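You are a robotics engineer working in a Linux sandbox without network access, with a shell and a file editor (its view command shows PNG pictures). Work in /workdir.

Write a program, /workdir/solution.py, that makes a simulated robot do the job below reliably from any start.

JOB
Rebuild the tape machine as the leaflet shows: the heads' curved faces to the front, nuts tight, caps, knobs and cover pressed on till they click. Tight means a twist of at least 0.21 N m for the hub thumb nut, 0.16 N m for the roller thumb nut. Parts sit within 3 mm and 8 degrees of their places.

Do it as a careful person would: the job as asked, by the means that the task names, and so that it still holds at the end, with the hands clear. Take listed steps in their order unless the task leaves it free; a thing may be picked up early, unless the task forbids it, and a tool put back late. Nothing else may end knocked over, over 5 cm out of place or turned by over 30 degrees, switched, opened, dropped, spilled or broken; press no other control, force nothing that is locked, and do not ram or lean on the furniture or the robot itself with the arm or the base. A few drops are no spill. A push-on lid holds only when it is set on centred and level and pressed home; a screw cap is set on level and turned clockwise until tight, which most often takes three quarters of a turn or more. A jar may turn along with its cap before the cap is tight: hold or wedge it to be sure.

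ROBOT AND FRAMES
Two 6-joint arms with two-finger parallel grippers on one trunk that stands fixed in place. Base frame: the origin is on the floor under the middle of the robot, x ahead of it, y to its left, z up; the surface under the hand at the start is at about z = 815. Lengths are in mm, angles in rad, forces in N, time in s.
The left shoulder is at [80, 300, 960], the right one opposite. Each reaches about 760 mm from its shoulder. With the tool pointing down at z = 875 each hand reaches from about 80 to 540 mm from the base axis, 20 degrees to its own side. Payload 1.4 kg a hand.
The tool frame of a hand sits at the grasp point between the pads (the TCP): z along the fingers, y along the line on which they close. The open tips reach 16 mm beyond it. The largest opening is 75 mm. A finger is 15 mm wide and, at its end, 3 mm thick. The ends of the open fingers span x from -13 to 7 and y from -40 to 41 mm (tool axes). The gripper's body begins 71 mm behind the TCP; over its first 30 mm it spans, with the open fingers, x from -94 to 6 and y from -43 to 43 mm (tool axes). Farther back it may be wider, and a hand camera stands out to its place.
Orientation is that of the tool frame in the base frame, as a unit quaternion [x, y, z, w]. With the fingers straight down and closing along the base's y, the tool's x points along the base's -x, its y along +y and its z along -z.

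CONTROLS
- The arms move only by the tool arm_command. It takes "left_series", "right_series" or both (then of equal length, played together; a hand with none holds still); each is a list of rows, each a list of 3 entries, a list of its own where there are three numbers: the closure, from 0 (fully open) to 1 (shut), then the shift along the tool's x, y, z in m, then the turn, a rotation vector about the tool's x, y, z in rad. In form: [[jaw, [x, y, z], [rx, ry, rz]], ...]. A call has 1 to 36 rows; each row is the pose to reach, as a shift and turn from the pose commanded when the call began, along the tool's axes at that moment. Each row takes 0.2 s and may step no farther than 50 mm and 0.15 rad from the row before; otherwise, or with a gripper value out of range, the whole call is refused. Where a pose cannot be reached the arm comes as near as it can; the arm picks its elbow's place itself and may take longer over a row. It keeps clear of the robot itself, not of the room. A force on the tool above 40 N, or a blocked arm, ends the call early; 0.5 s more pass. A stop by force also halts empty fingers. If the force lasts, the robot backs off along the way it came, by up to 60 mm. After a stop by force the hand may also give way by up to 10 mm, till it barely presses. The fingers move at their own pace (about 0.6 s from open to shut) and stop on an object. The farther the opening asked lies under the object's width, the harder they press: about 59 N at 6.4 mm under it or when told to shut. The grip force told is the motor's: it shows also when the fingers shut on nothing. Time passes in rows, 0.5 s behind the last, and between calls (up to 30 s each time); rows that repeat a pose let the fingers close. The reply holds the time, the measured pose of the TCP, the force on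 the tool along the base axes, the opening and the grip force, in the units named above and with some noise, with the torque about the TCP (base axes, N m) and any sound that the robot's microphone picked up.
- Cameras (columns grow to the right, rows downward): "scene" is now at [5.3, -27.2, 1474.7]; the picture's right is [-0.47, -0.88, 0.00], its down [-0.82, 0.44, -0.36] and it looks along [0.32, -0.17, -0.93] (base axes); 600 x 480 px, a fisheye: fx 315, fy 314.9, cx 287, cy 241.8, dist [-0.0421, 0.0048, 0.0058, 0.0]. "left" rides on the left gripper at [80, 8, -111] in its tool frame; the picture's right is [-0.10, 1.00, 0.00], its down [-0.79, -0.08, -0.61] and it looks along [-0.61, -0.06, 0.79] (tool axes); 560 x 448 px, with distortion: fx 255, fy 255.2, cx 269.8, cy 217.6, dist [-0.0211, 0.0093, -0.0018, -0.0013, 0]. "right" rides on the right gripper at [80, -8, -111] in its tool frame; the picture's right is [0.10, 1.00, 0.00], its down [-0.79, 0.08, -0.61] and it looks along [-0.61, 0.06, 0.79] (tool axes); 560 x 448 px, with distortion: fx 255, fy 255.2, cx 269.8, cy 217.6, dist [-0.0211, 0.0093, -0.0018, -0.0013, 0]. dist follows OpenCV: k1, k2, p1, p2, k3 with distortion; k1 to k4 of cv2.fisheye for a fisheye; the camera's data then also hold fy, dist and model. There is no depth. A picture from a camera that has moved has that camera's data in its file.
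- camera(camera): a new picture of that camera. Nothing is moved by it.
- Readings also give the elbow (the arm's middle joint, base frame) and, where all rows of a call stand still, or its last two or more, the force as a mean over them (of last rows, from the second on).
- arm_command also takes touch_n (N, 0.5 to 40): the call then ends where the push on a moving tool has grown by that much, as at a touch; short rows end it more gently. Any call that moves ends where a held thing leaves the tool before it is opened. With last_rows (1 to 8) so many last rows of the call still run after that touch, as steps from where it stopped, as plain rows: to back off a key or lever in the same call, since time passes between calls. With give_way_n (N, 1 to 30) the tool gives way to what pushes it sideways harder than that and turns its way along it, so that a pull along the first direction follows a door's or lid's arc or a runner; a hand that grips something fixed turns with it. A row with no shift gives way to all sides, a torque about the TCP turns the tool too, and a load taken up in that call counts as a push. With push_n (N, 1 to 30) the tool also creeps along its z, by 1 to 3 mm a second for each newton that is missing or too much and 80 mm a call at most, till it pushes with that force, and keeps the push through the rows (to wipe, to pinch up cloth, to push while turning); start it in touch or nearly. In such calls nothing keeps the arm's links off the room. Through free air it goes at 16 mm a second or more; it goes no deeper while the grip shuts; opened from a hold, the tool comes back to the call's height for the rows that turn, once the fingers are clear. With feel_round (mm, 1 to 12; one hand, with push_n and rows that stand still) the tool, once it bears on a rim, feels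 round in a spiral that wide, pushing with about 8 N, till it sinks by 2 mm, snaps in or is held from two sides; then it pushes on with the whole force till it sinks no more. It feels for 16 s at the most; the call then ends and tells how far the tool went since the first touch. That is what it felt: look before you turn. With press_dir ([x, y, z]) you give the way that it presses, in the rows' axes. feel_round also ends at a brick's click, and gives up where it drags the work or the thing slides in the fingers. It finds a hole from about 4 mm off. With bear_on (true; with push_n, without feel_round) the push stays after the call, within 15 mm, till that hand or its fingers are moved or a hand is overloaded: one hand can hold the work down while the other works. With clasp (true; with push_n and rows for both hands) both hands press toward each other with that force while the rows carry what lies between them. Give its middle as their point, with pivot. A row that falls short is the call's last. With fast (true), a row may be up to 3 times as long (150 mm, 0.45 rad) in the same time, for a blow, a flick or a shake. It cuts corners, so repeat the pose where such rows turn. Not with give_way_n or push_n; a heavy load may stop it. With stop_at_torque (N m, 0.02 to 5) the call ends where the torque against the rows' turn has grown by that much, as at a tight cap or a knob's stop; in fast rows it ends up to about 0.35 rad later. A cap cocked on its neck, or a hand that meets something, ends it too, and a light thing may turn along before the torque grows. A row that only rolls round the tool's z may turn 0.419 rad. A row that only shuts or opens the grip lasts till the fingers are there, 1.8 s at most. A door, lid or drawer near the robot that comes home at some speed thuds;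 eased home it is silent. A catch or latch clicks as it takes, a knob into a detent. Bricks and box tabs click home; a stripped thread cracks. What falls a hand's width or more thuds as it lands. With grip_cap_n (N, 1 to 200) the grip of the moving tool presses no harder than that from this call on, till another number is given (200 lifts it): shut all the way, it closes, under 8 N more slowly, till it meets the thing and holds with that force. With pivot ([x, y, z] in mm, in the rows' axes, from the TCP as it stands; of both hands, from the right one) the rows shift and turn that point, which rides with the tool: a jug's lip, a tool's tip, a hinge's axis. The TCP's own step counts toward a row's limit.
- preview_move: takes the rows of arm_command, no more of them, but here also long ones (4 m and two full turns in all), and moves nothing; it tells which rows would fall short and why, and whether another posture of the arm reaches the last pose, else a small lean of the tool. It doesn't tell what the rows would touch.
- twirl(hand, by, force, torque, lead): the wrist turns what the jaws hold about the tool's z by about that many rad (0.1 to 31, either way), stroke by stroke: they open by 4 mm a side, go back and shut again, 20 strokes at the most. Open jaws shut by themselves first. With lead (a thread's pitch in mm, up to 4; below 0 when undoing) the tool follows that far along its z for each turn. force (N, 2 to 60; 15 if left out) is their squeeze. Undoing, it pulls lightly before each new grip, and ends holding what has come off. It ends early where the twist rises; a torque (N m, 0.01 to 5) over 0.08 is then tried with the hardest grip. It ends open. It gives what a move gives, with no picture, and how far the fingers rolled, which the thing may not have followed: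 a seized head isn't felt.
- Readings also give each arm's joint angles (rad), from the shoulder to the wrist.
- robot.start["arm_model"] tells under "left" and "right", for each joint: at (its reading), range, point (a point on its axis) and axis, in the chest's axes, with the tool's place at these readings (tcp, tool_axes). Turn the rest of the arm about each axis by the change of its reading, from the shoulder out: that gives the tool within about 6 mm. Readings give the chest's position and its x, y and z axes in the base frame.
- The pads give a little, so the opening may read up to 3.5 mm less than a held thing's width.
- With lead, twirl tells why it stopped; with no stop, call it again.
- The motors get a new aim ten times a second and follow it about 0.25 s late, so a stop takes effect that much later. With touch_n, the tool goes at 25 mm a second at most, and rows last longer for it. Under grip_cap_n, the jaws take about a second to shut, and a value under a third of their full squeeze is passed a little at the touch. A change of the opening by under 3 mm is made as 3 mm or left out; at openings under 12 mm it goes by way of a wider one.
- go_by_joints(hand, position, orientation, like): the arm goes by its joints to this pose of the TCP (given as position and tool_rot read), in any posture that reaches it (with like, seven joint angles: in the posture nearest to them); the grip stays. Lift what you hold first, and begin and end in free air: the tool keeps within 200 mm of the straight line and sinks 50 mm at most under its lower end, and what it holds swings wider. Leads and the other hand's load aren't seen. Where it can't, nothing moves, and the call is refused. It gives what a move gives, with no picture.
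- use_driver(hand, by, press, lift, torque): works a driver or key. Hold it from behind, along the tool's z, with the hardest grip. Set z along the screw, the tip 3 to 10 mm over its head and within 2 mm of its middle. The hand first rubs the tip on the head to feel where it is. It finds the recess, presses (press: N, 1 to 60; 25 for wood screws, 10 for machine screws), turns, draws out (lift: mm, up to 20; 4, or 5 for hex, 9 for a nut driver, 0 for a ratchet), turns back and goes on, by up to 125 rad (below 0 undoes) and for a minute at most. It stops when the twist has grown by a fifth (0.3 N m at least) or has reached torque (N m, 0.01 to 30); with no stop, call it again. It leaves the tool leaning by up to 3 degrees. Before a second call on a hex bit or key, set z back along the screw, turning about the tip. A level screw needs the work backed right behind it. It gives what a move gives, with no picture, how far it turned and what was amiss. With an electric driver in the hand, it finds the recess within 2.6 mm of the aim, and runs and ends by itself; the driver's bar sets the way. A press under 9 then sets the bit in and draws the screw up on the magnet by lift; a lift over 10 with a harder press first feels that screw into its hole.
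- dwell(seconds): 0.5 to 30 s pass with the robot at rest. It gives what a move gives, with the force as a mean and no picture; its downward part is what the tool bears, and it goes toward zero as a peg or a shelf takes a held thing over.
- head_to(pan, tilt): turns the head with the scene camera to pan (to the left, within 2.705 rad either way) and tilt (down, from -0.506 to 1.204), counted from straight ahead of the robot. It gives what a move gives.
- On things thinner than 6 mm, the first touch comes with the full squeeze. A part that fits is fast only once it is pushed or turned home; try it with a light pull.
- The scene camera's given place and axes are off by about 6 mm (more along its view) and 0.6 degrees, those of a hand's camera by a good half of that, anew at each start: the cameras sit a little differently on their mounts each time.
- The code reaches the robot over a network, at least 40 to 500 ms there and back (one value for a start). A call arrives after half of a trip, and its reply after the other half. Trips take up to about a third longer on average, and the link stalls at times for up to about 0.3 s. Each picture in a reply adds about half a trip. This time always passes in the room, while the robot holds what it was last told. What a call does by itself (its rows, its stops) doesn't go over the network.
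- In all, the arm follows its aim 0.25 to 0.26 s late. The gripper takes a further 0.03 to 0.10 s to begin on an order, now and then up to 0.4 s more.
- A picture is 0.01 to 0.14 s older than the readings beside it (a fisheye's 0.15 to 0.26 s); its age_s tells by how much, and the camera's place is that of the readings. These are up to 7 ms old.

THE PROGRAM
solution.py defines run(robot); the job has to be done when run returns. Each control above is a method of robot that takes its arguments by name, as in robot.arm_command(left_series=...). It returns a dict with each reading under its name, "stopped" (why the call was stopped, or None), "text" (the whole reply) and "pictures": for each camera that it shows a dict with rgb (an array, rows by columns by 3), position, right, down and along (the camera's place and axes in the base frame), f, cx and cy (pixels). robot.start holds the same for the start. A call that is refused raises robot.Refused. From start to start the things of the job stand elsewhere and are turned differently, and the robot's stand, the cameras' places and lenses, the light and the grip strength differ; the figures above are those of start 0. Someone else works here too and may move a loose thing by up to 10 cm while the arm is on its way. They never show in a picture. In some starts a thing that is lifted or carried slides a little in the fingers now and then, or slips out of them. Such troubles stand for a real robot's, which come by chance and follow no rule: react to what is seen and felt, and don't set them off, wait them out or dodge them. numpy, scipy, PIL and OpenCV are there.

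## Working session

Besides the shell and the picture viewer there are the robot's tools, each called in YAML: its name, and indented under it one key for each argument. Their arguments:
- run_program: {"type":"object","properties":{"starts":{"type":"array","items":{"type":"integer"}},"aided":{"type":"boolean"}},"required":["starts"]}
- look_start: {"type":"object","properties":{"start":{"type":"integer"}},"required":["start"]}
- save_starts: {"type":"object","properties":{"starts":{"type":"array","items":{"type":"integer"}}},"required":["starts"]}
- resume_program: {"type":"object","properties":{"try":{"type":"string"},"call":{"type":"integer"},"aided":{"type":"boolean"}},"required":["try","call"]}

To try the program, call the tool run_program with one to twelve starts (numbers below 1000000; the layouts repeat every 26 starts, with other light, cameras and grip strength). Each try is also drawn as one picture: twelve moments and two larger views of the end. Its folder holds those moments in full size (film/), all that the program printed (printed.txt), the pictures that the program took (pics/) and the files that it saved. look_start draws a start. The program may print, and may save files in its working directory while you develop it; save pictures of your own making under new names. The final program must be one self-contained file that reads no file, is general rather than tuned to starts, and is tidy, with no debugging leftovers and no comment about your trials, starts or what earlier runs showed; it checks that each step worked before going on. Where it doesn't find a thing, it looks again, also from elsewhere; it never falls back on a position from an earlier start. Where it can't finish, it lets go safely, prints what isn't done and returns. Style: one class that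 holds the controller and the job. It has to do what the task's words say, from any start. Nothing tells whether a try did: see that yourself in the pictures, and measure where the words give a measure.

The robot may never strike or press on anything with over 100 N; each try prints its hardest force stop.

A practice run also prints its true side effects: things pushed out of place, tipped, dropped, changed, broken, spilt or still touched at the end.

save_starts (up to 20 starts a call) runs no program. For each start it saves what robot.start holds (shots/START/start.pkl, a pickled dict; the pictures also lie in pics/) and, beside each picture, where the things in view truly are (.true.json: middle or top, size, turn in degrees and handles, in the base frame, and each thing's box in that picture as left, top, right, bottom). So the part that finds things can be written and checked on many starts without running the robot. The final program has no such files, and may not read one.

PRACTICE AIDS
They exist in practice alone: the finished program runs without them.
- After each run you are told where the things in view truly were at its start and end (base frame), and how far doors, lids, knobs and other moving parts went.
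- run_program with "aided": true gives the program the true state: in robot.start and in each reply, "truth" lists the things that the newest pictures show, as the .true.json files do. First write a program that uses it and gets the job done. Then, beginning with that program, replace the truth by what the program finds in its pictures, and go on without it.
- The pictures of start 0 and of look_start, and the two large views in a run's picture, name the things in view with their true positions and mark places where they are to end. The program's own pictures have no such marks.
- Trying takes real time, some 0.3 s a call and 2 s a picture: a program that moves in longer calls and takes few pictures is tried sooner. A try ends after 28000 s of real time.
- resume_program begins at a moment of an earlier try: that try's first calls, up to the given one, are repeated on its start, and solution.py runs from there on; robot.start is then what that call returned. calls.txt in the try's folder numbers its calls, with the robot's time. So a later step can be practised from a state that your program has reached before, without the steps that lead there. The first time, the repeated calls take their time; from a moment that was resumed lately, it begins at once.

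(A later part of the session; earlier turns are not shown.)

```bash
cd /workdir/dev/src; cat 60_plan* 75_rake* 80_job*
```

```text
    # ------------------------------------------------------------------------------------------------------ planning

    def solids(self, without=None, fixed=True):
        return self.fixtures * fixed + [solid for part in self.parts if part is not without and part.in_hand is None
                                        for solid in part_solids(part.kind, part.pose)]

    def solids_at_turn(self, part):
        """The solids as they will stand when the leaflet comes to a part."""
        names = list(SEATS)
        turn = names.index(part.kind.name)
        return (self.fixtures + [solid for name in names[:turn] for seat in SEATS[name] for solid in part_solids(KINDS[name], pose(seat))]
                + [solid for other in self.parts if other is not part and other.in_hand is None and names.index(other.kind.name) >= turn
                   for solid in part_solids(other.kind, other.pose)])

    def reaches(self, places):
        """How far places are from each arm's foot, on the level."""
        return np.array([np.linalg.norm((places - carried(arm.base, arm.foot[None]))[:, :2], axis=1) for arm in self.arms.values()])

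    def walls(self):
        return [solid for solid in self.fixtures if solid[7] > TABLE + 30 and solid[4] > 100]

    @staticmethod
    def clearance(arm, angles, opening, solids, load=None, most=12.0):
        """How near the arm, the hand and points that it carries come to any solid.  Fingertips may go nearer to tops."""
        tools = true_tool(arm, angles)
        fingers = FINGER_POINTS[:, :3] + vectors(0, np.multiply.outer(opening, FINGER_POINTS[:, 3] / 2), 0)
        points = carried(tools, fingers) + np.outer(FINGER_POINTS[:, 2] > -1, 3 * UP)
        if load is not None:
            points = np.concatenate([points, carried(tools, load) + 3 * UP], -2)
        joints = carried(arm.base, arm_frames(arm, angles)[1])
        links = np.einsum("lj,njk->nlk", [[0, 1, 0, 0], [0, .6, .4, 0], [0, .3, .7, 0], [0, 0, 1, 0], [0, 0, 0, 1]], joints)
        gaps = distances(np.concatenate([carried(tools, HAND_BALLS[:, :3]), links], -2), solids, most + 45)
        return np.min([distances(points, solids, most).min(-1), (gaps - np.r_[HAND_BALLS[:, 3], [45] * 5]).min(-1),
                       body_room(arm, angles) - 1], 0)

    def rate(self, arm, tools, outs, openings, solids, limits=np.inf):
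        """The cost of having the tool at poses and of leaving them by the ways out; endless where it is over the limits."""
        angles, away = angles_for(arm, tools), angles_for(arm, pose(outs) @ tools)
        room = np.minimum(joint_room(arm, angles), joint_room(arm, away))
        costs = (np.maximum(0.3 - room, 0) / 0.13) ** 2 + 2 * (1 + tools[:, 2, 2]) + 0.15 * angles[:, 5] ** 2
        open_ = np.flatnonzero((room > 0.03) & (costs < limits))
        gaps, openings = np.zeros(len(tools)), np.broadcast_to(openings, len(tools))
        gaps[open_] = 12
        for share in (0.0, 1.0, 0.3, 0.6):
            if len(open_):
                way = angles[open_] + share * (away - angles)[open_]
                gaps[open_] = np.minimum(gaps[open_], self.clearance(arm, way, openings[open_], solids))
                open_ = open_[gaps[open_] > LEAST_GAP]
        return np.where(gaps > LEAST_GAP, costs + (np.maximum(7 - gaps, 0) / 2.2) ** 2, np.inf)

    def picks(self, kind, frame, solids, styles=STYLES):
        """The best grips on a standing part, one for each hand and way of holding it."""
        heading, pitch = (a.ravel() for a in np.meshgrid(HEADINGS, PITCHES))
        sides = np.round(heading / (np.pi / 2), 2) % 4 * bool(kind.box)
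        middle, best = frame[:3, 3] + kind.height / 2 * UP, {}
        for style in styles:
            limit = min([pick.cost for pick in best.values()], default=np.inf) + RELAY_COST
            if style.cost > limit - 3:
                break
            tools, outs, widths, firm = holds(kind, heading, pitch, style)
            openings = widths + style.spare + 3 * (sides % 1 > 0)
            extra = np.where(firm & (openings <= FULL_OPENING), style.cost + 3 * (sides % 1 > 0), np.inf)
            tools_there, outs = frame @ tools, outs @ frame[:3, :3].T
            for arm in self.arms.values():
                blind = ~unblocked(middle, (tools_there @ arm.mount)[:, :3, 3] + outs, self.walls())
                costs = self.rate(arm, tools_there, outs, openings, solids, min(limit, 1e3) - extra) + extra + 2 * blind
                for i in np.flatnonzero(costs < limit):
                    key = (arm.hand, sides[i], pitch[i], style.lean, style.shift, style.shallow)
                    if key not in best or costs[i] < best[key].cost:
                        best[key] = Record(arm=arm, cost=costs[i], hold=tools[i], out=outs[i], width=widths[i], blind=blind[i],
                                           opening=openings[i], shift=style.shift, square=sides[i] % 1 == 0 and style.lean == 0)
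        return sorted(best.values(), key=lambda pick: pick.cost)

    def best_put(self, arm, hold, width, frames, rise, solids, extra=0.0):
        """Of a part's possible poses, the one that a hand with this hold sets it in best."""
        costs = self.rate(arm, frames @ hold, np.tile(rise * UP, (len(frames), 1)), width + 6, solids) + extra
        return Record(cost=costs.min(), frame=frames[np.argmin(costs)])

    def best_seating(self, arm, hold, width, kind, seat, solids):
        yaws = {"head cover": [0, np.pi]}.get(kind.name, [0] if kind.box else HEADINGS)
        grazing = (max(0.0, np.arctan2(-hold[2, 0], -hold[2, 2]) - 0.4) / 0.16) ** 2
        return self.best_put(arm, hold, width, seat @ pose(axes=about(2, yaws)), entry_height(seat) + 8, solids, grazing)

    def direct_move(self, picks, kind, seat, solids):
        """The cheapest of the grips that let a part be seated as it is held."""
        best = Record(cost=np.inf, pick=None, direct=True)
        for pick in picks:
            if pick.square and pick.cost < best.cost:
                cost = pick.cost + self.best_seating(pick.arm, pick.hold, pick.width, kind, seat, solids).cost
                if cost < best.cost:
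                    best = Record(cost=cost, pick=pick, direct=True)
        return best

    def waiting_places(self, part, seat, solids):
        """Poses on the panel or the table from which a part is easily taken to its seat, and what that costs."""
        kind = part.kind
        spots = np.vstack([plan_grid((-100, -170), (105, 171), 10, 0.0).reshape(-1, 3),
                           plan_grid((-240, -440), (160, 441), 20, TABLE).reshape(-1, 3)])
        room = distances(spots + 2.5 * UP, [solid for solid in solids if solid[7] > 2 or TABLE < solid[7] < 0], 70)
        room = np.minimum(room, np.where(spots[:, 2] == 0, (DECK_HALF - (0, 12) - np.abs(spots[:, :2])).min(1) + 12,
                                         distances(spots + 5 * UP, self.fixtures[:1], 200) - 30)) - min(kind.radius, 30)
        unseen = self.spots[self.sharpness < 0.25]
        room[~self.on_table(spots, 80) | (spots[:, 2] < 0) & (cKDTree(unseen).query(spots)[0] < 40 + kind.radius)] = 0
        costs = (np.maximum(self.reaches(spots).max(0) - 440, 0) / 40 + np.maximum(30 - room, 0) / 6 + (spots[:, 2] < 0)
                 + np.linalg.norm(spots - seat[:3, 3], axis=1) / 300)
        chosen, frames, onward = [], [], []
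        for i in np.argsort(costs):
            if room[i] > 12 and len(chosen) < 12 and all(np.linalg.norm(spots[i] - other) > 80 for other in chosen):
                chosen.append(spots[i])
        for spot in chosen:
            for yaw in HEADINGS[::6] if kind.box else [0.0]:
                frame = pose(spot, about(2, yaw))
                hull = carried(frame, part_hull(kind))
                if (distances(hull + 2.5 * UP, [solid for solid in solids if solid[7] > spot[2] + 2]).min() > 8
                        and (spot[2] < 0 or (np.abs(hull[:, :2]) < DECK_HALF - (0, 13)).all())):
                    cost = self.direct_move(self.picks(kind, frame, solids, STYLES[:1]), kind, seat, solids).cost
                    for turn in (0, 0.26, -0.26) if kind.box else HEADINGS[::2]:
                        frames.append(frame @ pose(axes=about(2, turn)))
                        onward.append(min(cost, 20) + 0.5 * (spot[2] < 0))
        return np.array(frames).reshape(-1, 4, 4), np.array(onward)

    def plan_move(self, part, seat):
        """The grip for a part's next move: to its seat, or to a place from which it can be taken there better."""
        kind, solids = part.kind, self.solids(without=part)
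        picks = self.picks(kind, part.pose, solids)
        plan = self.direct_move(picks, kind, seat, solids)
        detour = RELAY_COST * (1 + part.moves)
        if picks and picks[0].cost + detour + 2 < plan.cost:
            frames, onward = self.waiting_places(part, seat, solids)
            for pick in picks[:20] if len(frames) else ():
                if pick.cost + detour + onward.min() < plan.cost:
                    put = self.best_put(pick.arm, pick.hold, pick.width, frames, kind.height + 10, solids, onward)
                    if pick.cost + detour + put.cost < plan.cost:
                        plan = Record(cost=pick.cost + detour + put.cost, pick=pick, direct=False, frame=put.frame)
        return plan

    @staticmethod
    def climb(arm, path, height, gaps_at):
        """Lengthen a path of joint angles till the tool is at a height, each step as clear of things as can be."""
        for _ in range(50):
            tool = true_tool(arm, path[-1])
            if tool[2, 3] >= height:
                break
            trials = angles_for(arm, pose(CLIMB_STEPS[:, :3]) @ tool @ from_twist(CLIMB_STEPS * (0, 0, 0, 1, 1, 1)))
            scores = (CLIMB_STEPS[:, 2] - 25 * np.abs(CLIMB_STEPS[:, 3:]).sum(1)
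                      - 100 * np.maximum(0.1 - joint_room(arm, trials), 0))
            if np.argmax(scores) or gaps_at(trials[:1])[0] < 10:
                scores += 2 * np.minimum(gaps_at(trials), 10)
            path.append(trials[np.argmax(scores)])

    def travel(self, arm, goal):
        """Take the tool to a pose through free air.  It comes from above, which leaves the joints the same lag each time."""
        solids, opening, load = self.solids(), max(arm.jaw, arm.opening), self.load_points(arm)

        def gaps_at(angles):
            return self.clearance(arm, np.asarray(angles), opening, solids, load, 22)

        up, down, best = [arm_angles(arm, arm.aim)], [angles_for(arm, goal)], (-np.inf, None)
        self.climb(arm, down, goal[2, 3] + 12, gaps_at)
        for height in (-10, 50, 80, 105, 130, 160, 200, 250):
            for way in (up, down):
                self.climb(arm, way, height, gaps_at)
            crossing = np.linspace(up[-1], down[-1], 40)
            places, gaps = true_tool(arm, crossing)[:, :3, 3], gaps_at(crossing)
            wanted = np.min([np.minimum(gaps[end] - 1 + 0.2 * np.linalg.norm((places - places[end])[:, :2], axis=1), 20)
                             for end in (0, -1)], 0)
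            score = min((gaps - wanted).min(), 0) + 100 * min(gaps.min() - min(gaps[0], gaps[-1], 3), 0)
            if score > best[0]:
                best = (score, np.vstack([up, crossing, down[::-1]]))
            if score == 0:
                break
        path = best[1]
        gaps = gaps_at(path)
        if gaps.min() < min(gaps[0], gaps[-1], 1.5) - 1.5:
            raise Trouble("there is no free way for the hand")
        arm.offset, arm.fell_short = np.eye(4), False
        self.follow(arm, path, np.clip(2.2 * gaps, 10, 45))
        if arm.fell_short or np.linalg.norm((arm.aim - arm.reading)[:3, 3]) > 12:
            arm.aim = arm.told = arm.reading
            self.move_straight(arm, goal, 12)

    def use(self, arm):
        self.working = arm
        for other in self.arms.values():
            if other is not arm:
                self.park(other)

    def park(self, arm):
        goal = self.parking_angles(arm)
        if np.abs(arm.angles - goal).max() > 0.1:
            self.travel(arm, true_tool(arm, goal))

    # ------------------------------------------------------------------------------------------------- awkward parts

    def awkwardness(self, places):
        """How far places on the table are from the open ground beside the deck, where a hand has room and reach."""
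        return (np.maximum(DECK_HALF[1] + 75 - np.abs(places[:, 1]), 0) + 2 * np.maximum(self.reaches(places).min(0) - 630, 0)
                + np.maximum(220 - carried(self.deck, places)[:, 0], 0))

    def best_push(self, part):
        """The straight push with the head cover that helps a part most, or None."""
        kind, cover, best = part.kind, self.loose_parts(COVER)[0], Record(score=0.0, arm=None)
        solids = [solid for solid in self.solids(without=part) if solid not in part_solids(COVER, cover.pose)]
        stances, costs = rake_stances(kind)
        lengths = np.arange(0, 301, 15.0)
        for turn in about(2, HEADINGS):
            way = turn[:, 0]
            places = part.pose[:3, 3] + np.outer(lengths, way)
            gaps = distances(places + 2 * UP, [solid for solid in solids if solid[7] > TABLE], 60) - (kind.box or [kind.radius])[0]
            free = (gaps > min(gaps[0], 6) - 1.5) & self.on_table(places, 25)
            gains = (self.awkwardness(places[:1]) - self.awkwardness(places) - 0.2 * lengths)[:np.argmin(np.r_[True, free[1:], False])]
            for arm, pitch in ((arm, pitch) for arm in self.arms.values() for pitch in RAKE_PITCHES):
                hold = rake_hold(pitch)
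                load = carried(inverse(hold), part_hull(COVER))
                worth = 0.6 if arm.load is None else 1.0
                worth *= 1 if pitch == (self.rake_pitch if arm.load else RAKE_PITCHES[0]) else 0.75
                starts = pose(places[0] - way * (kind.radius + 5), turn) @ stances @ hold
                alive, least = np.flatnonzero(worth * gains.max() / (1 + 0.12 * costs) > best.score), np.full(len(starts), 7.0)
                for i, move in [(0, height * UP) for height in (0, 30, 60)] + [(i, way * (lengths[i] + 5)) for i in range(1, len(gains))]:
                    angles = angles_for(arm, pose(move) @ starts[alive])
                    angles, alive = (a[joint_room(arm, angles) > 0.02] for a in (angles, alive))
                    if len(alive):
                        near = solids + part_solids(kind, part.pose) * (i == 0)
                        least[alive] = np.minimum(least[alive], self.clearance(arm, angles, 2 * COVER.box[0], near, load, 7))
                        alive = alive[least[alive] > 1]
                    if not len(alive):
                        break
                    scores = worth * (gains[i] - 8) / (1 + 0.12 * costs[alive] + 0.03 * (7 - least[alive]) ** 2)
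                    if scores.max() > best.score:
                        j = alive[np.argmax(scores)]
                        best = Record(score=scores.max(), arm=arm, pitch=pitch, way=way, length=min(lengths[i], 135),
                                      frame=starts[j] @ inverse(hold), cost=costs[j], gap=least[j])
        return best if best.arm else None

    # -------------------------------------------------------------------------------------------------------- the job

    def get_ready(self):
        """Find the machine and the parts, and let each arm learn its errors from pictures of the deck."""
        for arm in self.arms.values():
            self.follow(arm, np.linspace(arm.angles, self.parking_angles(arm), 25)[1:])
        self.find_deck()
        self.survey_with_head()
        for arm in self.arms.values():
            self.use(arm)
            foot = carried(arm.base, arm.foot[None])[0] * (1, 1, 0)
            distance, bearing = np.linalg.norm(foot), np.arctan2(-foot[1], -foot[0])
            for out, height, turn, pitch in ((480, 150, 0, 0.3), (440, 120, -0.7, 0.1), (400, 120, 0.7, -0.1)):
                place = foot * (1 - min(out, distance + (out - 480) * 0.75) / distance) + height * UP
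                tools = pose(place, tool_axes(bearing + turn * arm.side, pitch + np.arange(10) * 0.06))
                self.travel(arm, tools[np.argmax(joint_room(arm, angles_for(arm, tools)) > 0.03)])
                self.observe(self.look(arm))
            if len(arm.sightings) < 2:
                raise Trouble(f"the {arm.hand} hand's camera does not see the deck")

    def choose(self, kind, seats):
        """The part and the seat to go on with.  Where no such part is known, look for one."""
        if not self.loose_parts(kind):
            self.take_stock(kind)

        def cost(part, seat):
            if part.seat is not None:
                return -np.inf if part.seat is seat else np.inf
            side = seat[1, 3] - np.mean([other[1, 3] for other in seats])
            return (-side * part.pose[1, 3] / 100 + 100 * part.moves - 300 * min(part.sharpness, 0.3)
                    + 150 * (self.working.side * carried(self.deck, part.pose[None, :3, 3])[0, 1] < 0))

        return min(((part, seat) for part in self.loose_parts(kind) for seat in seats), key=lambda pair: cost(*pair))

    def advance(self, part, seat):
        """Take a part one move nearer to being fitted."""
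        kind = part.kind
        height = (part.pose - seat)[2, 3]
        if part.seat is seat and kind.fit != "loose" and height < entry_height(seat) - 1:
            part.seated = self.tighten(part) if kind.fit == "screw" else self.press_home(part)
            return
        plan = self.plan_move(part, seat)
        say('==',kind.name,self.robot.t,len(self.robot.log),part.pose[:2,3].round(),plan.direct,plan.pick and (plan.pick.arm.hand,round(plan.pick.cost,1),round(plan.cost,1),'pitch',np.arctan2(-plan.pick.hold[2,0],-plan.pick.hold[2,2]).round(1),'blind'*bool(plan.pick.blind))) #DBG
        if plan.pick is None:
            part.moves += 1
            self.observe(self.look_at(part))
            raise Trouble(f"no hand can take hold of the {kind.name}")
        if not self.approach(part, plan.pick):
            say('  changed',part.kind.name,part.pose[:2,3].round()) #DBG
            return
        self.pick_up(part, plan.pick)
        if plan.direct:
            self.set_on_post(plan.pick.arm, seat)
            part.seated = self.sits_home(plan.pick.arm, part) and (kind.fit == "loose" or kind.fit == "click" and self.clicked)
        else:
            self.put_down(plan.pick.arm, plan.frame)

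    def free_hands(self, seat):
        """After a mishap: stand a part that is still held in a safe place, and let go of anything else."""
        for arm in self.arms.values():
            part = arm.load
            self.send(arm, arm.aim[None], may_stop=True)
            if part and arm.opening < 5:
                arm.load = None
                self.forget(part, part.pose, self.tool(arm))
            elif part:
                above = (self.held_pose(arm) - seat)[:3, 3]
                if np.hypot(*above[:2]) < 15 and above[2] < entry_height(seat) + 5:
                    self.move_straight(arm, raised(self.relaxed(arm), entry_height(seat) + 20 - above[2]), 12)
                frames, onward = self.waiting_places(part, seat, self.solids())
                self.put_down(arm, self.best_put(arm, inverse(part.in_hand), arm.width, frames, part.kind.height + 10,
                                                 self.solids(), onward).frame)
            elif arm.jaw == 0 and arm.opening > 5:
                self.set_jaw(arm, arm.opening + 9, wait=False)
                self.move_straight(arm, raised(self.aimed(arm), 25), 15)

    def fit_all(self, kind, seats):
        """Fit the parts of one kind, trying again after each mishap."""
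        for _ in range(20 * len(seats)):
            part, seat = self.choose(kind, seats)
            try:
                self.advance(part, seat)
            except Trouble as trouble:
                say('  TROUBLE',self.robot.t,trouble) #DBG
                print(f"{kind.name}: {trouble}; trying again")
                for _ in range(3):
                    with suppress(Trouble):
                        self.free_hands(seat)
                        break
            if part.seated:
                seats = [other for other in seats if other is not seat]
            if not seats:
                return
        raise Trouble(f"a {kind.name} could not be fitted")

    def run(self):
        steps = list(LEAFLET_STEPS)
        try:
            self.get_ready()
            self.take_stock(*KINDS.values())
            while steps:
                name, places, height = steps[0]
                self.fit_all(KINDS[name], [pose((*place, height)) for place in places])
                steps.pop(0)
            print("The tape machine is rebuilt.")
        except Trouble as trouble:
            print(f"Stopped: {trouble}.  Not done: {', '.join(name for name, _, _ in steps)}.")
        for arm in self.arms.values():
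            with suppress(Trouble):
                self.park(arm)


def run(robot):
    TapeMachineJob(robot).run()
```

```bash
cd /workdir/dev/src; cat 70_act*
```

```text
    # ------------------------------------------------------------------------------------------------------ measuring

    def fit_standing(self, view, part, frame, spreads, kind=None):
        """Fit a part that stands near a pose to a picture, with these doubts about its x, y, z and yaw."""
        kind = kind or part.kind
        edges = part_edges(kind, (inverse(frame) @ view.pose)[:3, 3])
        edges = edges[unblocked(carried(frame, edges[:, :3]), view.pose[:3, 3], self.solids(without=part), slack=6)]

        def frame_for(values):
            return pose(values[..., :3]) @ frame @ pose(axes=about(2, values[..., 3]))

        fit = fit_edges(view, lambda eye: edges, lambda values: swollen(frame_for(values), kind, values[..., 4]),
                        np.diag([*spreads[:3], spreads[3] if kind.box else 1e-3, SIZE_DOUBT]) ** 2,
                        reaches=(10, 7, 5, 3, 2, 2)[2 * (max(spreads) < 2.5):])
        fit.pose = frame_for(fit.values)
        fit.merit = fit.hits * fit.share * (0.3 + face_contrast(view, kind, fit.pose))
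        return fit

    def measure(self, view, part, spread):
        """Correct a standing part's place, and the hand's height, by a picture.  Returns whether that shows it."""
        spreads = (spread, spread, np.clip(view.doubt[2], 0.4, 3.0), 0.15)
        turns = np.arange(12 if part.kind.box and spread > 3 else 1) * np.pi / 6
        fit = max((self.fit_standing(view, part, part.pose @ pose(axes=about(2, turn)), spreads) for turn in turns),
                  key=lambda fit: fit.merit)
        say('  measure',view.call,view.located,view.doubt.round(1),fit.values.round(1),fit.hits,fit.seen) #DBG
        if fit.share < 0.55 or fit.hits < 25:
            return False
        level = pose(-fit.values[2] * UP)
        part.pose, view.arm.offset = level @ fit.pose, level @ view.arm.offset
        return True

    def sits_home(self, arm, part):
        """Look how a part stands on its post, and return whether that is as it should."""
        kind, seat = part.kind, part.seat
        yaws = np.arange(4) * np.pi / 2 if kind.name.endswith("head") else [0.0]
        starts = seat @ pose(np.outer(np.arange(0, entry_height(seat) + 3, 3), UP)[:, None], about(2, yaws)).reshape(-1, 4, 4)
        for attempt in range(3):
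            view = self.look_at(part, arm) if attempt else self.look(arm)
            fit = max((self.fit_standing(view, part, start, (0.5, 0.5, 2, 0.03)) for start in starts), key=lambda fit: fit.merit)
            height = (fit.pose - seat)[2, 3]
            say('  height',view.call,view.located,height.round(1),'felt',(part.pose-seat)[2,3].round(1),fit.values[:2].round(1),heading_of(fit.pose).round(2),fit.hits,fit.seen,self.check(part)) #DBG
            if fit.share > 0.55 and fit.hits >= 25:
                part.pose = pose((*seat[:2, 3], fit.pose[2, 3]), fit.pose[:3, :3])
                return height < {"loose": 4.5, "click": 3.5, "screw": 2.5}[kind.fit] and abs(heading_of(fit.pose)) < 0.5
        self.forget(part)
        raise Trouble(f"the {kind.name} is not seen on its post")

    def measure_held(self, view, part):
        """Fit a held part's pose in the hand to a picture.  It sits as it was gripped, unless that fits clearly worse."""
        kind, frame = part.kind, view.tool @ part.in_hand
        ahead = unit(np.cross(view.tool[:3, 1], frame[:3, 2]))
        middle = pose(frame[:3, 3] + frame[:3, 2] * kind.height / 2, np.c_[ahead, np.cross(frame[:3, 2], ahead), frame[:3, 2]])

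        def frame_for(values):
            return middle @ from_twist(values[..., :6]) @ inverse(middle) @ frame

        def fitted(spreads, start=None):
            return fit_edges(view, lambda eye: part_edges(kind, eye), lambda values: swollen(frame_for(values), kind, values[..., 6]),
                             np.diag([*spreads, 0.03 if kind.box else 1e-3, SIZE_DOUBT]) ** 2, start, 0 * view.hidden, (6, 4, 3, 2, 2))

        fit = fitted((1.5, 1.0, 1.2, 0.008, 0.01))
        if fit.share < 0.85 or np.linalg.norm(fit.values[:3]) > 2.5:
            slid = max((fitted((4.0, 1.0, 6.0, 0.008, 0.01), (x, 0, z, 0, 0, 0, 0))
                        for x in (0, -5, 5, -10, 10) for z in (0, -6, -12)), key=lambda fit: fit.hits)
            if slid.hits > fit.hits + 0.05 * fit.seen or slid.hits > 0.95 * fit.hits and slid.values[2] < -3:
                fit = slid
        if fit.share < 0.7:
            tipped = max((fitted((3.0, 1.0, 6.0, 0.015, 0.3), (0, 0, z, 0, tilt, 0, 0))
                          for z in (0, -6) for tilt in (0.15, -0.15, 0.35, -0.35)), key=lambda fit: fit.hits)
            if tipped.share > fit.share + 0.12:
                fit = tipped
        say('  held',view.call,view.located,fit.values[:3].round(1),(fit.values[3:]*100).round(1),fit.hits,fit.seen) #DBG
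        fit.moved = np.linalg.norm(fit.values[:3]) > 2.5 or abs(fit.values[4]) > 0.05
        fit.in_hand = inverse(view.tool) @ frame_for(fit.values)
        return fit

    # ------------------------------------------------------------------------------------------------ moving one part

    def approach(self, part, pick):
        """Bring the open hand over a part and look at it.  Returns whether the grip that was planned still suits it."""
        arm, kind, planned = pick.arm, part.kind, part.pose

        def shows(view):
            coloured = part.pose[2, 3] < TABLE + 30 and part in self.observe(view)
            return part in self.parts and (self.measure(view, part, 4.0) or coloured)

        def inspect():
            for _ in range(2):
                if part in self.parts and shows(self.look_at(part, arm)):
                    return True
            self.forget(part)
            return False

        def unchanged():
            if kind.name == "head cover" and abs(heading_of(inverse(planned) @ part.pose)) > np.pi / 2:
                part.pose = part.pose @ pose(axes=about(2, np.pi))
            change = to_twist(inverse(planned) @ part.pose)
            return part.kind is kind and np.linalg.norm(change[:3]) < 18 and abs(change[5]) < 0.3

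        self.use(arm)
        if pick.blind and not (inspect() and unchanged()):
            return False
        arm.jaw = pick.opening
        self.travel(arm, pose(pick.out + 5 * UP) @ part.pose @ pick.hold)
        if not shows(self.look(arm)) and not pick.blind:
            if not (inspect() and unchanged()):
                return False
            arm.jaw = pick.opening
            self.travel(arm, pose(pick.out + 5 * UP) @ part.pose @ pick.hold)
            self.look(arm)
        if not (part in self.parts and unchanged()):
            return False
        way = angles_for(arm, pose(np.outer((0, 0.3, 0.6, 1), pick.out)) @ part.pose @ pick.hold)
        pick.gap = self.clearance(arm, way, pick.opening, self.solids(without=part)).min()
        return pick.gap > -part.moves and joint_room(arm, way).min() > 0

    def pick_up(self, part, pick):
        """Grip a part that the hand stands over, and begin to lift it."""
        arm, kind = pick.arm, part.kind
        room = min(pick.gap, (pick.opening - pick.width) / 2)
        self.settle(arm, pose(pick.out) @ part.pose @ pick.hold, np.clip(room - 3, 1.2, 3.0))
        self.shift(arm, part.pose @ pick.hold)
        self.measure(self.look(arm), part, 2.0)
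        goal = part.pose @ pick.hold
        say('  down',(goal - self.tool(arm))[:3, 3]) #DBG
        if 7 < self.distance_to(arm, goal) < 14:
            self.shift(arm, goal)
        if self.distance_to(arm, goal) > 7:
            self.move_straight(arm, pose(pick.out) @ self.relaxed(arm), 15)
            raise Trouble(f"the fingers did not come down round the {kind.name}")
        if self.distance_to(arm, goal) > 1.5:
            self.shift(arm, goal, wait=False)
        self.set_jaw(arm, 0)
        say('  grip',arm.opening,pick.width.round(1),(goal - self.tool(arm))[:3, 3]) #DBG
        if not (-4.5 - 4 * abs(pick.shift) < arm.opening - pick.width < 2.5 or not pick.square and arm.opening > 10):
            self.set_jaw(arm, pick.opening, wait=False)
            self.move_straight(arm, pose(pick.out) @ self.aimed(arm), 15)
            self.forget(part)
            raise Trouble(f"what the fingers met is not as wide as the {kind.name}")
        part.in_hand, arm.load, arm.width = inverse(self.tool(arm)) @ part.pose, part, pick.width
        part.in_hand[1, 3] = inverse(pick.hold)[1, 3]
        way = angles_for(arm, pose(np.outer((0.3, 0.6, 1), pick.out)) @ goal)
        if part.seat is not None:
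            self.move_straight(arm, raised(self.aimed(arm), entry_height(part.seat) + 14 - (part.pose - part.seat)[2, 3]), 15, wait=False)
        elif self.clearance(arm, way, arm.opening, self.solids(), self.load_points(arm)).min() > 1:
            self.move_straight(arm, pose(pick.out) @ self.aimed(arm), 15, wait=False)
        part.seat = None

    def let_go(self, arm, part, frame):
        """Take the strain off the arm, open the fingers and draw them away upward."""
        self.move_straight(arm, raised(self.relaxed(arm), -1.0), 15, wait=False)
        self.set_jaw(arm, arm.opening + 9, wait=False)
        part.in_hand, part.pose, arm.load = None, frame, None
        self.move_straight(arm, raised(self.aimed(arm), part.kind.height + 5), 15)

    def put_down(self, arm, frame):
        """Stand the held part on the table or the panel."""
        part = arm.load
        self.travel(arm, raised(frame @ inverse(part.in_hand), 16))
        fit = self.measure_held(self.look(arm), part)
        if fit.share > 0.55:
            part.in_hand = fit.in_hand
        self.shift(arm, raised(frame, -5) @ inverse(part.in_hand), 6)
        self.let_go(arm, part, pose((*self.held_pose(arm)[:2, 3], frame[2, 3]), frame[:3, :3]))
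        part.moves, part.sharpness = part.moves + 1, 0.5

    # ------------------------------------------------------------------------------------------------ fitting one part

    def carrying(self, arm, seat, spot, heights):
        """Joint angles that bring the held part's foot to heights over a spot of its seat."""
        return angles_for(arm, arm.bias @ pose(vectors(*spot, heights)) @ seat @ inverse(arm.load.in_hand))

    def peck(self, arm, seat, touches, spot, level, lift):
        """Lift the held part, set it down on a spot of a level, and add to the touches where its foot has come to rest.

        Each joint comes from the same side every time, so that its friction leaves much the same lag, which is
        allowed for from then on.
        """
        path = self.carrying(arm, seat, spot, level + np.r_[lift, np.linspace(lift / 2, -PECK_DEPTH, 5)])
        path[0] -= 0.0015 * lift * np.where(path[-1] < path[0] - 0.002, -1, 1)
        clear = max(0, level + lift / 2 - (inverse(arm.bias) @ self.aimed(arm) @ arm.load.in_hand - seat)[2, 3])
        self.follow(arm, np.array([angles_for(arm, raised(self.aimed(arm), clear)), path[0]]), 25, path[1:])
        landed = (self.held_pose(arm) - seat)[:3, 3]
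        arm.bias = pose((*np.clip(spot - landed[:2], -3.5, 3.5) / (1.2 + len(touches) ** 0.7), 0)) @ arm.bias
        touches.append(landed)
        say('  peck',np.array(spot),landed,round(level,1),arm.force[2]) #DBG

    def seek_hole(self, arm, seat, touches, middle, doubt, lift, tries):
        """Peck at the likeliest spots till the held part sinks in.  Each touch on top rules out the spot where it was."""
        offsets = SEARCH_SPOTS - middle
        for _ in range(tries):
            chances = (1 + np.einsum("xyi,ij,xyj->xy", offsets, np.linalg.inv(doubt), offsets) / 4) ** -3
            top = top_level(touches)
            for touch in touches:
                near = np.exp(-(np.linalg.norm(SEARCH_SPOTS - touch[:2], axis=2) / 1.2) ** 4)
                chances *= 0.02 + near if touch[2] < top - SUNK_IN else 1 - 0.9 * near
            self.peck(arm, seat, touches, SEARCH_SPOTS.reshape(-1, 2)[np.argmax(gaussian_filter(chances, 3.5))], top, lift)
            if touches[-1][2] < top - SUNK_IN:
                return True
        return False

    def thread_on(self, arm, seat, attempt):
        """Feel for the post with the held part, and return whether it has gone on.

        The first touch is made beside the post's middle, to feel its height.  The camera judges distance worst: what
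        the height was out by moves the guess along its line of sight, and the doubt is longest along that line.
        """
        part, entry, touches, error = arm.load, entry_height(seat), [], 0.0
        view = self.look(arm)
        fit = self.measure_held(view, part)
        if fit.share < 0.45:
            raise Trouble(f"the {part.kind.name} does not sit well in the fingers")
        part.in_hand, sight = fit.in_hand, unit((view.tool @ fit.in_hand - view.pose)[:3, 3])
        self.note_bias(arm)
        self.peck(arm, seat, touches, 6 * (np.array([1, 0]) if part.kind.box else (-1) ** attempt * unit(view.tool[:2, 1])), entry, 9)
        if touches[0][2] > entry - 6.5:
            middle = sight[:2] * (0.25 + 0.49 * (entry - touches[0][2])) / max(np.hypot(*sight[:2]), 0.5)
            doubt = (0.8 ** 2 * np.eye(2) + 0.7 ** 2 * np.outer(sight[:2], sight[:2])) * (1 + attempt)
            if not self.seek_hole(arm, seat, touches, middle, doubt, 9, 11):
                return False
            error = top_level(touches) - entry
            say('  IN',part.kind.name,len(touches),'sight',sight,'across',unit(view.tool[:2,1]),'middle',middle,'landed',touches[-1],'top',round(error,2)) #DBG
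        elif np.hypot(*touches[0][:2]) > 3.5:
            return False
        correction = pose((*-touches[-1][:2] * (part.kind.name != "head cover"), -error))
        part.in_hand = inverse(self.tool(arm)) @ correction @ self.held_pose(arm)
        return True

    def slide_down(self, arm, seat):
        """Take the held part down its post; where it catches on a shoulder, feel for the way over that.

        Returns the height that it has got to.
        """
        landed = (self.held_pose(arm) - seat)[:3, 3] * UP
        for _ in range(5):
            aim = max(landed[2] - 26, -8)
            self.follow(arm, self.carrying(arm, seat, landed[:2] / 2, np.array([aim])), 6)
            landed = (self.held_pose(arm) - seat)[:3, 3]
            say('  home',landed,arm.force) #DBG
            if landed[2] > max(aim + 7, 11):
                touches = [landed]
                found = self.seek_hole(arm, seat, touches, np.zeros(2), np.eye(2), 3, 6)
                landed = touches[-1]
                if not found:
                    break
            elif aim < -4:
                break
        return landed[2]

    def set_on_post(self, arm, seat):
        """Carry the held part to its seat and leave it there, as far down as it goes.  Caps and knobs are pressed on."""
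        part, kind, entry = arm.load, arm.load.kind, entry_height(seat)
        frame = self.best_seating(arm, inverse(part.in_hand), arm.width, kind, seat, self.solids()).frame
        self.clicked = False
        for attempt in range(3):
            self.travel(arm, raised(frame @ inverse(part.in_hand), entry + 12))
            if self.thread_on(arm, frame, attempt) and (kind.fit == "screw" or self.slide_down(arm, frame) < entry - 5):
                break
            self.move_straight(arm, raised(self.relaxed(arm), entry + 22 - (self.held_pose(arm) - seat)[2, 3]), 15, wait=False)
        else:
            raise Trouble(f"the {kind.name} did not go onto its post")
        part.seat, frame = seat, raised(frame, (self.held_pose(arm) - seat)[2, 3])
        if kind.fit == "click" and not kind.box:
            self.bear_down(arm, frame[:3, 3] + kind.height / 2 * UP, np.inf)
        self.let_go(arm, part, frame)

    def turning_arc(self, kind, seat):
        """The hand that can turn a nut farthest in one stroke, and its tool's poses along that stroke."""
        headings, solids, best = -np.arange(0, 4 * np.pi, ARC_STEP), self.solids(), (-np.inf, None, None)
        solids = [solid for solid in solids if np.hypot(*(solid[:2] - seat[:2, 3])) > 3 or solid[7] < seat[2, 3] + 1]
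        for arm in self.arms.values():
            for pitch in PITCHES[3:]:
                tools = seat @ holds(kind, headings, pitch, STYLES[0])[0]
                angles = angles_for(arm, tools)
                free = (joint_room(arm, angles) > 0.12) & (joint_room(arm, angles_for(arm, raised(tools, 35))) > 0.03)
                if free.any():
                    free[free] = self.clearance(arm, angles[free], kind.grip + 12, solids) > 2
                ends = np.flatnonzero(np.diff(np.r_[False, free, False])).reshape(-1, 2)
                for first, last in ends:
                    score = min((last - first) * ARC_STEP, 2.7) * (1 - 0.3 * abs(pitch)) * (1 + 0.15 * (arm is self.working))
                    spare = max(0, (last - first - 54) // 2)
                    if score > best[0]:
                        best = (score, arm, tools[first + spare:last - spare])
        if best[0] < 0.2:
            raise Trouble("no hand can turn the nut")
        return best[1:]

    def twist_felt(self, arm, seat):
        """The torque on the hand about an upright axis."""
        lever = self.deck[:3, :3] @ (self.tool(arm) - seat)[:3, 3] / 1000
        return (arm.moment + np.cross(lever, arm.force))[2]

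    def tighten(self, part):
        """Turn a nut clockwise, stroke by stroke, and return whether it has come tight.

        The strokes are brisk while the nut stands high, then watchful, and once the twist rises they are cut into
        small steps till it is well over the mark.
        """
        kind, seat = part.kind, part.seat
        arm, arc = self.turning_arc(kind, seat)
        height, at, lead = (part.pose - seat)[2, 3], len(arc) // 2, ARC_STEP * kind.pitch / (2 * np.pi)
        say('  arc',arm.hand,len(arc)*ARC_STEP,np.arccos(-arc[0,2,2]).round(2),height.round(1)) #DBG
        self.use(arm)
        arm.jaw = kind.grip + 12
        self.travel(arm, raised(arc[at], height + 18))
        self.look(arm)
        self.settle(arm, raised(arc[at], height + 16), 1.5)
        self.shift(arm, raised(arc[at], height), wait=False)
        arc = inverse(arm.offset) @ arc
        self.set_jaw(arm, 0)
        free, wary, firm, turned = [0.06], 0, 0, 0.0
        while firm < 8 and turned < 70 and abs(arm.opening - kind.grip + 1) < 4:
            brisk = not wary and height - len(arc) * lead > 1.2
            if at == len(arc) - 1:
                at = 0
                self.set_jaw(arm, kind.grip + 12, wait=False)
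                self.follow(arm, angles_for(arm, raised(arc[::-1], height)), 56, wait=False, fast=True)
                self.set_jaw(arm, 0, wait=not brisk, fast=True)
            last = min(at + 2, len(arc) - 1) if wary else len(arc) - 1
            path = angles_for(arm, raised(arc[at + 1:last + 1], height - (3 if turned < 4 else 1)))
            if brisk:
                self.follow(arm, path, 56, fast=True)
            elif wary:
                self.follow(arm, path, 28)
            elif self.follow(arm, path, 28, may_stop=True, stop_at_torque=0.35):
                wary, last = 4, at + np.argmin(np.abs(wrap(heading_of(arc[at:]) - heading_of(true_tool(arm, arm.angles)))))
            twist = self.twist_felt(arm, seat) - np.median(free)
            if not wary:
                free.append(twist + np.median(free))
            wary = 4 if twist > 0.17 else max(wary - 1, 0)
            firm = firm + (4 if twist > 0.42 else 1) if twist > 1.5 * kind.torque else 0
            turned, height, at = turned + (last - at) * ARC_STEP, max(0, height - (last - at) * lead), last
            say('  turn',round(turned,1),'h',round(height,1),'twist',twist.round(2),np.median(free).round(2),(self.tool(arm)-arm.offset@arc[at])[:3,3].round(1),arm.opening,wary) #DBG
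        self.let_go(arm, part, raised(seat, height))
        return self.sits_home(arm, part) and firm >= 8

    @staticmethod
    def bearing(arm, angles, point):
        """How far beyond these angles the joints must be told to go for the tool to bear down on a point with 1 N."""
        tools = true_tool(arm, angles + np.vstack([np.zeros(6), 1e-5 * np.eye(6)]))
        moves = carried(tools[1:] @ inverse(tools[0]), point[None])[:, 0] - point
        return -moves[:, 2] / 1e-5 / 1000 / JOINT_STIFFNESS

    def bear_down(self, arm, point, leeway):
        """Press down on a point, harder and harder, till it clicks or the tool has slid by the leeway; then ease off."""
        angles, start, last = arm_angles(arm, arm.aim), self.aimed(arm), 0
        push = self.bearing(arm, angles, point)
        for force in (13, 20, 26, 31, 36, 41, 46):
            stopped = self.follow(arm, angles + np.outer(np.linspace(last, force, 5)[1:], push), 10, may_stop=True)
            last, slid = force, np.linalg.norm((self.tool(arm) - inverse(arm.bias) @ start)[:2, 3])
            say('  push',force,(self.tool(arm)-inverse(arm.bias)@start)[:3,3].round(1),arm.force,stopped,self.clicked) #DBG
            if self.clicked or stopped or slid > leeway:
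                break
        self.follow(arm, np.linspace(arm_angles(arm, arm.aim), arm.angles, 8)[1:], 25)

    def press_home(self, part):
        """Press on a part's top with the shut fingers, and return whether it has clicked."""
        top, solids = part.pose[:3, 3] + part.kind.height * UP, self.solids(without=part)
        heading, pitch = (a.ravel() for a in np.meshgrid(HEADINGS, np.arange(-3, 8) / 10))
        corners = vectors(np.interp(pitch, (-0.1, 0.1), (-5, 5.5)), 0, FINGER_TIP)
        tools = pose(top, tool_axes(heading, pitch)) @ pose(-corners)
        options = []
        for arm in self.arms.values():
            costs = self.rate(arm, tools, np.tile(15 * UP, (len(tools), 1)), 0, solids) + 2 * (arm is not self.working)
            for i in np.argsort(costs)[:60]:
                angles = angles_for(arm, tools[i])
                pressing = angles + 38 * self.bearing(arm, angles, top)
                options.append((costs[i] + max(3 - min(joint_room(arm, pressing) * 100, body_room(arm, pressing)), 0), arm, tools[i]))
        cost, arm, tool = min(options, key=lambda option: option[0])
        self.use(arm)
        arm.jaw = 0
        self.travel(arm, raised(tool, 12))
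        self.look(arm)
        self.settle(arm, raised(tool, 10), 1.5)
        self.shift(arm, tool, wait=False)
        self.bear_down(arm, top, (part.kind.box or [part.kind.radius])[0] - 3)
        self.move_straight(arm, raised(self.relaxed(arm), 30), 15)
        return self.sits_home(arm, part) and self.clicked
```

```bash
cd /workdir/dev; cat build.py ec.py e8.py e9.py harness.py ed.py; cat t60.py; cat world.py; grep -v '^ *[0-9]*: *\[' aid.py | cut -c1-200 | head -30
```

```text
import sys,glob,os
d=os.path.dirname(os.path.abspath(__file__))
def source(): return ''.join(open(f).read() for f in sorted(glob.glob(d+'/src/*.py')))
if __name__=='__main__':
    s=source()
    if len(sys.argv)==1: s=''.join(l for l in s.splitlines(True) if '#DBG' not in l)
    if len(sys.argv)>1: s+=open(d+'/harness.py').read()+''.join(open(f).read() for f in sys.argv[1:])
    compile(s,'solution.py','exec'); open(d+'/../solution.py','w').write(s)
def check(J,part):
    t=truth_of(J,J.robot,part.kind.name,part.seat[:3,3]); return '' if t is None else f'T{t[0].round()} {t[2]}'
TapeMachineJob.check=check
def report(J):
    n,d,T=J.layout; out=[]; used=set()
    for name,x,y,yaw in T:
        if name not in KINDS: continue
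        c=np.array([x,y])-d; e,j=min((np.linalg.norm(p.pose[:2,3]-c),j) for j,p in enumerate(J.parts)); p=J.parts[j]
        if e>25: out.append(f"MISS {name}{c.astype(int)}"); continue
        used.add(j)
        if p.kind.name!=name: out.append(f"{name}->{p.kind.name}")
        elif e>12: out.append(f"off {name} {e:.0f}")
    return '; '.join(out+[f'EXTRA {p.kind.name}{p.pose[:2,3].astype(int)}' for j,p in enumerate(J.parts) if j not in used])
def set_layout(J,robot):
    T=robot.start['truth']
    n=max(LAYOUTS,key=lambda n:sum(any(t['name']==u[0] and abs(t['centre'][0]-u[1])+abs(t['centre'][1]-u[2])<4 for u in LAYOUTS[n][1]) for t in T))
    d,T=LAYOUTS[n]; d=np.array((d[0]-1,d[1]-3)); J.true_deck=np.r_[d,815.]; J.layout=(n,d,T)
def experiment(robot):
    global print,LIMIT
    real=print; print=lambda *a:None; LIMIT=2400
    J=TapeMachineJob(robot); set_layout(J,robot); J.get_ready(); J.take_stock(*KINDS.values()); dump(J,'ready'); say('READY',robot.t,J.layout[0],report(J)); bad=[]
    for name,places,height in LEAFLET_STEPS:
        if any(places==b or name=='head cover' and abs(b[0][0]+43)<1 for b in bad): continue
        seats=[pose((*p,height)) for p in places]
        try: J.fit_all(KINDS[name],seats)
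        except Exception as e:
            say('FAILED',name,e if isinstance(e,Trouble) else traceback.format_exc()); real('FAILED',name,str(e)[:60]); bad.append(places)
            with suppress(Exception): J.free_hands(seats[0])
    for a in J.arms.values(): J.park(a)
    J.look_with_head(np.arctan2(*J.deck[1::-1,3]),1.0); say('END',robot.t)
def experiment(robot):
    J=TapeMachineJob(robot); set_layout(J,robot); J.get_ready(); say('READY',robot.t,J.layout[0],report(J))
    try: J.take_stock(*KINDS.values())
    except Trouble as t: say('TROUBLE',t)
    say('STOCK',robot.t,report(J)); dump(J,'ready')

# ===== practice harness (not part of the final program) =====
import pickle, time, traceback
np.set_printoptions(precision=2, suppress=True, linewidth=200)
LIMIT=1900
class TimeUp(BaseException): pass
class Logged:
    def __init__(s, robot):
        s.r, s.start, s.Refused, s.log, s.t = robot, robot.start, robot.Refused, [], 0
        s.real={}; s.t0=time.time(); s.add('start', {}, robot.start)
    def add(s, n, k, r):
        r = dict(r); r['pictures'] = {c: {**p, 'rgb': None} for c, p in r.get('pictures', {}).items()}
        s.t = r.get('time', s.t); s.last = r
        s.log.append((n, k, r))
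    def __getattr__(s, n):
        def f(**k):
            t=time.time(); r = getattr(s.r, n)(**k); s.real[n]=s.real.get(n,0)+time.time()-t; s.add(n, k, r)
            if s.t>LIMIT: raise TimeUp()
            return r
        return f
    def save(s):
        pickle.dump(s.log, open('log.pkl', 'wb')); pickle.dump(_views, open('views.pkl', 'wb'))
_out = []; _views = {}
def _recorded(method):
    def f(J, *a, **k):
        v = method(J, *a, **k); arm = v.arm; v.call = len(J.robot.log) - 1
        _views[v.call] = dict({k: x for k, x in vars(v).items() if k not in ('image', 'hidden', 'arm', 'fit', 'tones')}, hand=arm and arm.hand,
            opening=arm and arm.opening, load=arm and arm.load and (arm.load.kind.name, arm.load.in_hand), deck=J.deck,
            parts=[(p.kind.name, p.pose.copy(), p.seated) for p in J.parts if p.in_hand is None and p.kind])
        return v
    return f
TapeMachineJob.look = _recorded(TapeMachineJob.look)
TapeMachineJob.look_with_head = _recorded(TapeMachineJob.look_with_head)
def dump(J,tag):
    plain=lambda r:{k:v for k,v in vars(r).items()}
    d={k:v for k,v in vars(J).items() if k in('fixtures','table','deck','spots','sharpness')}
    d['parts']=[{**plain(p),'kind':p.kind.name} for p in J.parts]
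    d['arms']={h:{**plain(a),'load':None,'viewpoints':None,'last_view':{k:v for k,v in vars(a.last_view).items() if k in('focal','centre','fisheye','distortion','pose')}} for h,a in J.arms.items()}
    pickle.dump(d,open(f'state_{tag}.pkl','wb'))
def say(*a):
    _out.append(' '.join(str(x) for x in a))
def run(robot):
    lg = Logged(robot)
    try:
        experiment(lg)
    except TimeUp: say('TIME UP'); print('time up')
    except Exception:
        say(traceback.format_exc()); print(traceback.format_exc()[-400:])
    finally:
        say('REAL',round(time.time()-lg.t0),{k:round(v) for k,v in lg.real.items()},'cpu',round(time.process_time()),'sim',lg.t); lg.save(); open('out.txt', 'w').write('\n'.join(_out) + '\n')
"""tiny edit helpers: from ed import *"""
def sub(f,a,b,n=1):
    s=open(f).read(); assert s.count(a)>=1,('missing',f,a[:60]); assert n==0 or s.count(a)==n,('count',s.count(a),a[:60]); open(f,'w').write(s.replace(a,b))
def span(f,a,z,b):
    s=open(f).read(); i=s.index(a); j=s.index(z,i+1) if z else len(s); open(f,'w').write(s[:i]+b+s[j:])
from world import *
HARD={1:[(179,89)],2:[(-156,139)],6:[(-153,170)],9:[(166,-46),(148,30)],10:[(-145,-14)],17:[(181,130)],19:[(180,-155),(173,158)],23:[(271,328),(186,16)],25:[(-142,12)],11:[(184,57),(174,-59)],5:[(139,3)],21:[(-131,30),(175,166)]}
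for n in map(int,sys.argv[1:]):
    J=world(n); P=[min(J.parts,key=lambda p:np.hypot(*(p.pose[:2,3]-c))) for c in HARD[n]]; cover=J.loose_parts(COVER)[0]
    for rnd in range(2):
      for p in P:
        for _ in range(6):
            if p.handy: break
            t0=time.time(); u=J.best_push(p)
            if not u: print(n,p.kind.name,'stuck',p.pose[:2,3].round(),f'{time.time()-t0:.0f}s'); break
            for a in J.arms.values(): a.load=cover if a is u.arm else None
            J.rake_pitch=u.pitch; p.pose=pose(u.way*u.length)@p.pose; T=u.frame@rake_hold(u.pitch); dt=time.time()-t0
            k=J.picks(p.kind,p.pose,J.solids_at_turn(p),[s for s in STYLES if s.cost<5]); p.handy=bool(k) and k[0].cost<HANDY_COST
            print(n,p.kind.name,u.arm.hand,u.pitch,'way',u.way[:2],u.length,'score %.0f cost %.1f gap %.1f'%(u.score,u.cost,u.gap),'long',u.frame[:3,1].round(2),'->',p.pose[:2,3].round(),p.handy,f'{dt:.0f}s',flush=True)
"""a job that knows the true layout, without any robot motion"""
import fake,lib
from fake import *
lib.say=fake.say=lambda *a:None
def world(n):
    F=Fake(n); J=TapeMachineJob(F); J.deck=F.deck; J.fixtures=list(F.fix); J.table=block(140,0,355,670,TABLE-100,TABLE)
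    if n in(24,25): J.fixtures+=state(f'024_start{n}').fixtures[-7:]
    for a in J.arms.values(): a.base=inverse(J.deck); a.angles=J.parking_angles(a); a.aim=arm_frames(a,a.angles)[0]
    J.parts=[new_part(p.kind,p.pose) for p in F.parts]; J.spots=plan_grid((-200,-600),(400,600),20,TABLE).reshape(-1,3); J.sharpness=np.ones(len(J.spots)); J.working=J.arms['left']
    return J
LAYOUTS={0: ((425.0, -225.0), [('reel table', 605.0, 68.0, -28.0), ('hub adaptor', 612.0, -172.0, 7.0), ('guide roller', 621.0, 226.0, 146.0), ('reel table', 520.0, -666.0, 110.0), ('guide roller', 50
def aided_setup(J,robot):
    T=robot.start['truth']
    n=max(LAYOUTS,key=lambda n:sum(any(t['name']==u[0] and abs(t['centre'][0]-u[1])+abs(t['centre'][1]-u[2])<4 for u in LAYOUTS[n][1]) for t in T))
    d,T=LAYOUTS[n]; d=(d[0]-1,d[1]-3); J.true_deck=np.r_[d,815.]; say('layout',n,d)
    for name,x,y,yaw in T:
        F=pose((x-d[0],y-d[1],TABLE),about(2,np.radians(yaw+90)))
        if name in KINDS: J.parts.append(new_part(KINDS[name],F))
        if name=='leaflet':
            for k in range(5):
                c=F[:3,3]+F[:3,0]*(k*12.); J.fixtures.append(block(*c[:2],96-k*12,210,TABLE,TABLE+53*(k+1),heading_of(F)))
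def truth_of(J,robot,name,near):
    c=[t for t in robot.last.get('truth',[]) if t['name']==name]
    if not c: return None
    t=min(c,key=lambda t:np.linalg.norm(t['centre']-J.true_deck-near))
    return (np.array(t['centre'])-J.true_deck-(0,0,KINDS[name].height/2)-near),t['yaw'],t['tilt']
def warm_up(J,a):
    f=carried(a.base,a.foot[None])[0]; az=np.arctan2(-f[1],-f[0]); dist=np.hypot(*f[:2])
    for (r,sw,z,pitch,turn) in [(min(dist,480),az,150,.3,0),(min(dist-30,440),az,120,.1,-.7*a.side),(min(dist-60,400),az,120,-0.1,.7*a.side)]:
        p=np.r_[f[:2]+r*np.array([np.cos(sw),np.sin(sw)]),z]
        for k in range(10):
            q=angles_for(a,pose(p,tool_axes(sw+turn,pitch+k*.06)))
            if joint_room(a,q)>0.03: break
        J.move_joints(a,q); v=J.look(a); say(a.hand,v.fit and (v.fit.hits,v.fit.seen),len(a.finger_sightings))
def extra(r): return ' | '.join(l for l in r['text'].split('\n') if not any(l.startswith(p) for p in('time','left_','right_','chest','head pan','truth','left joints','right joints')))[:200]
```

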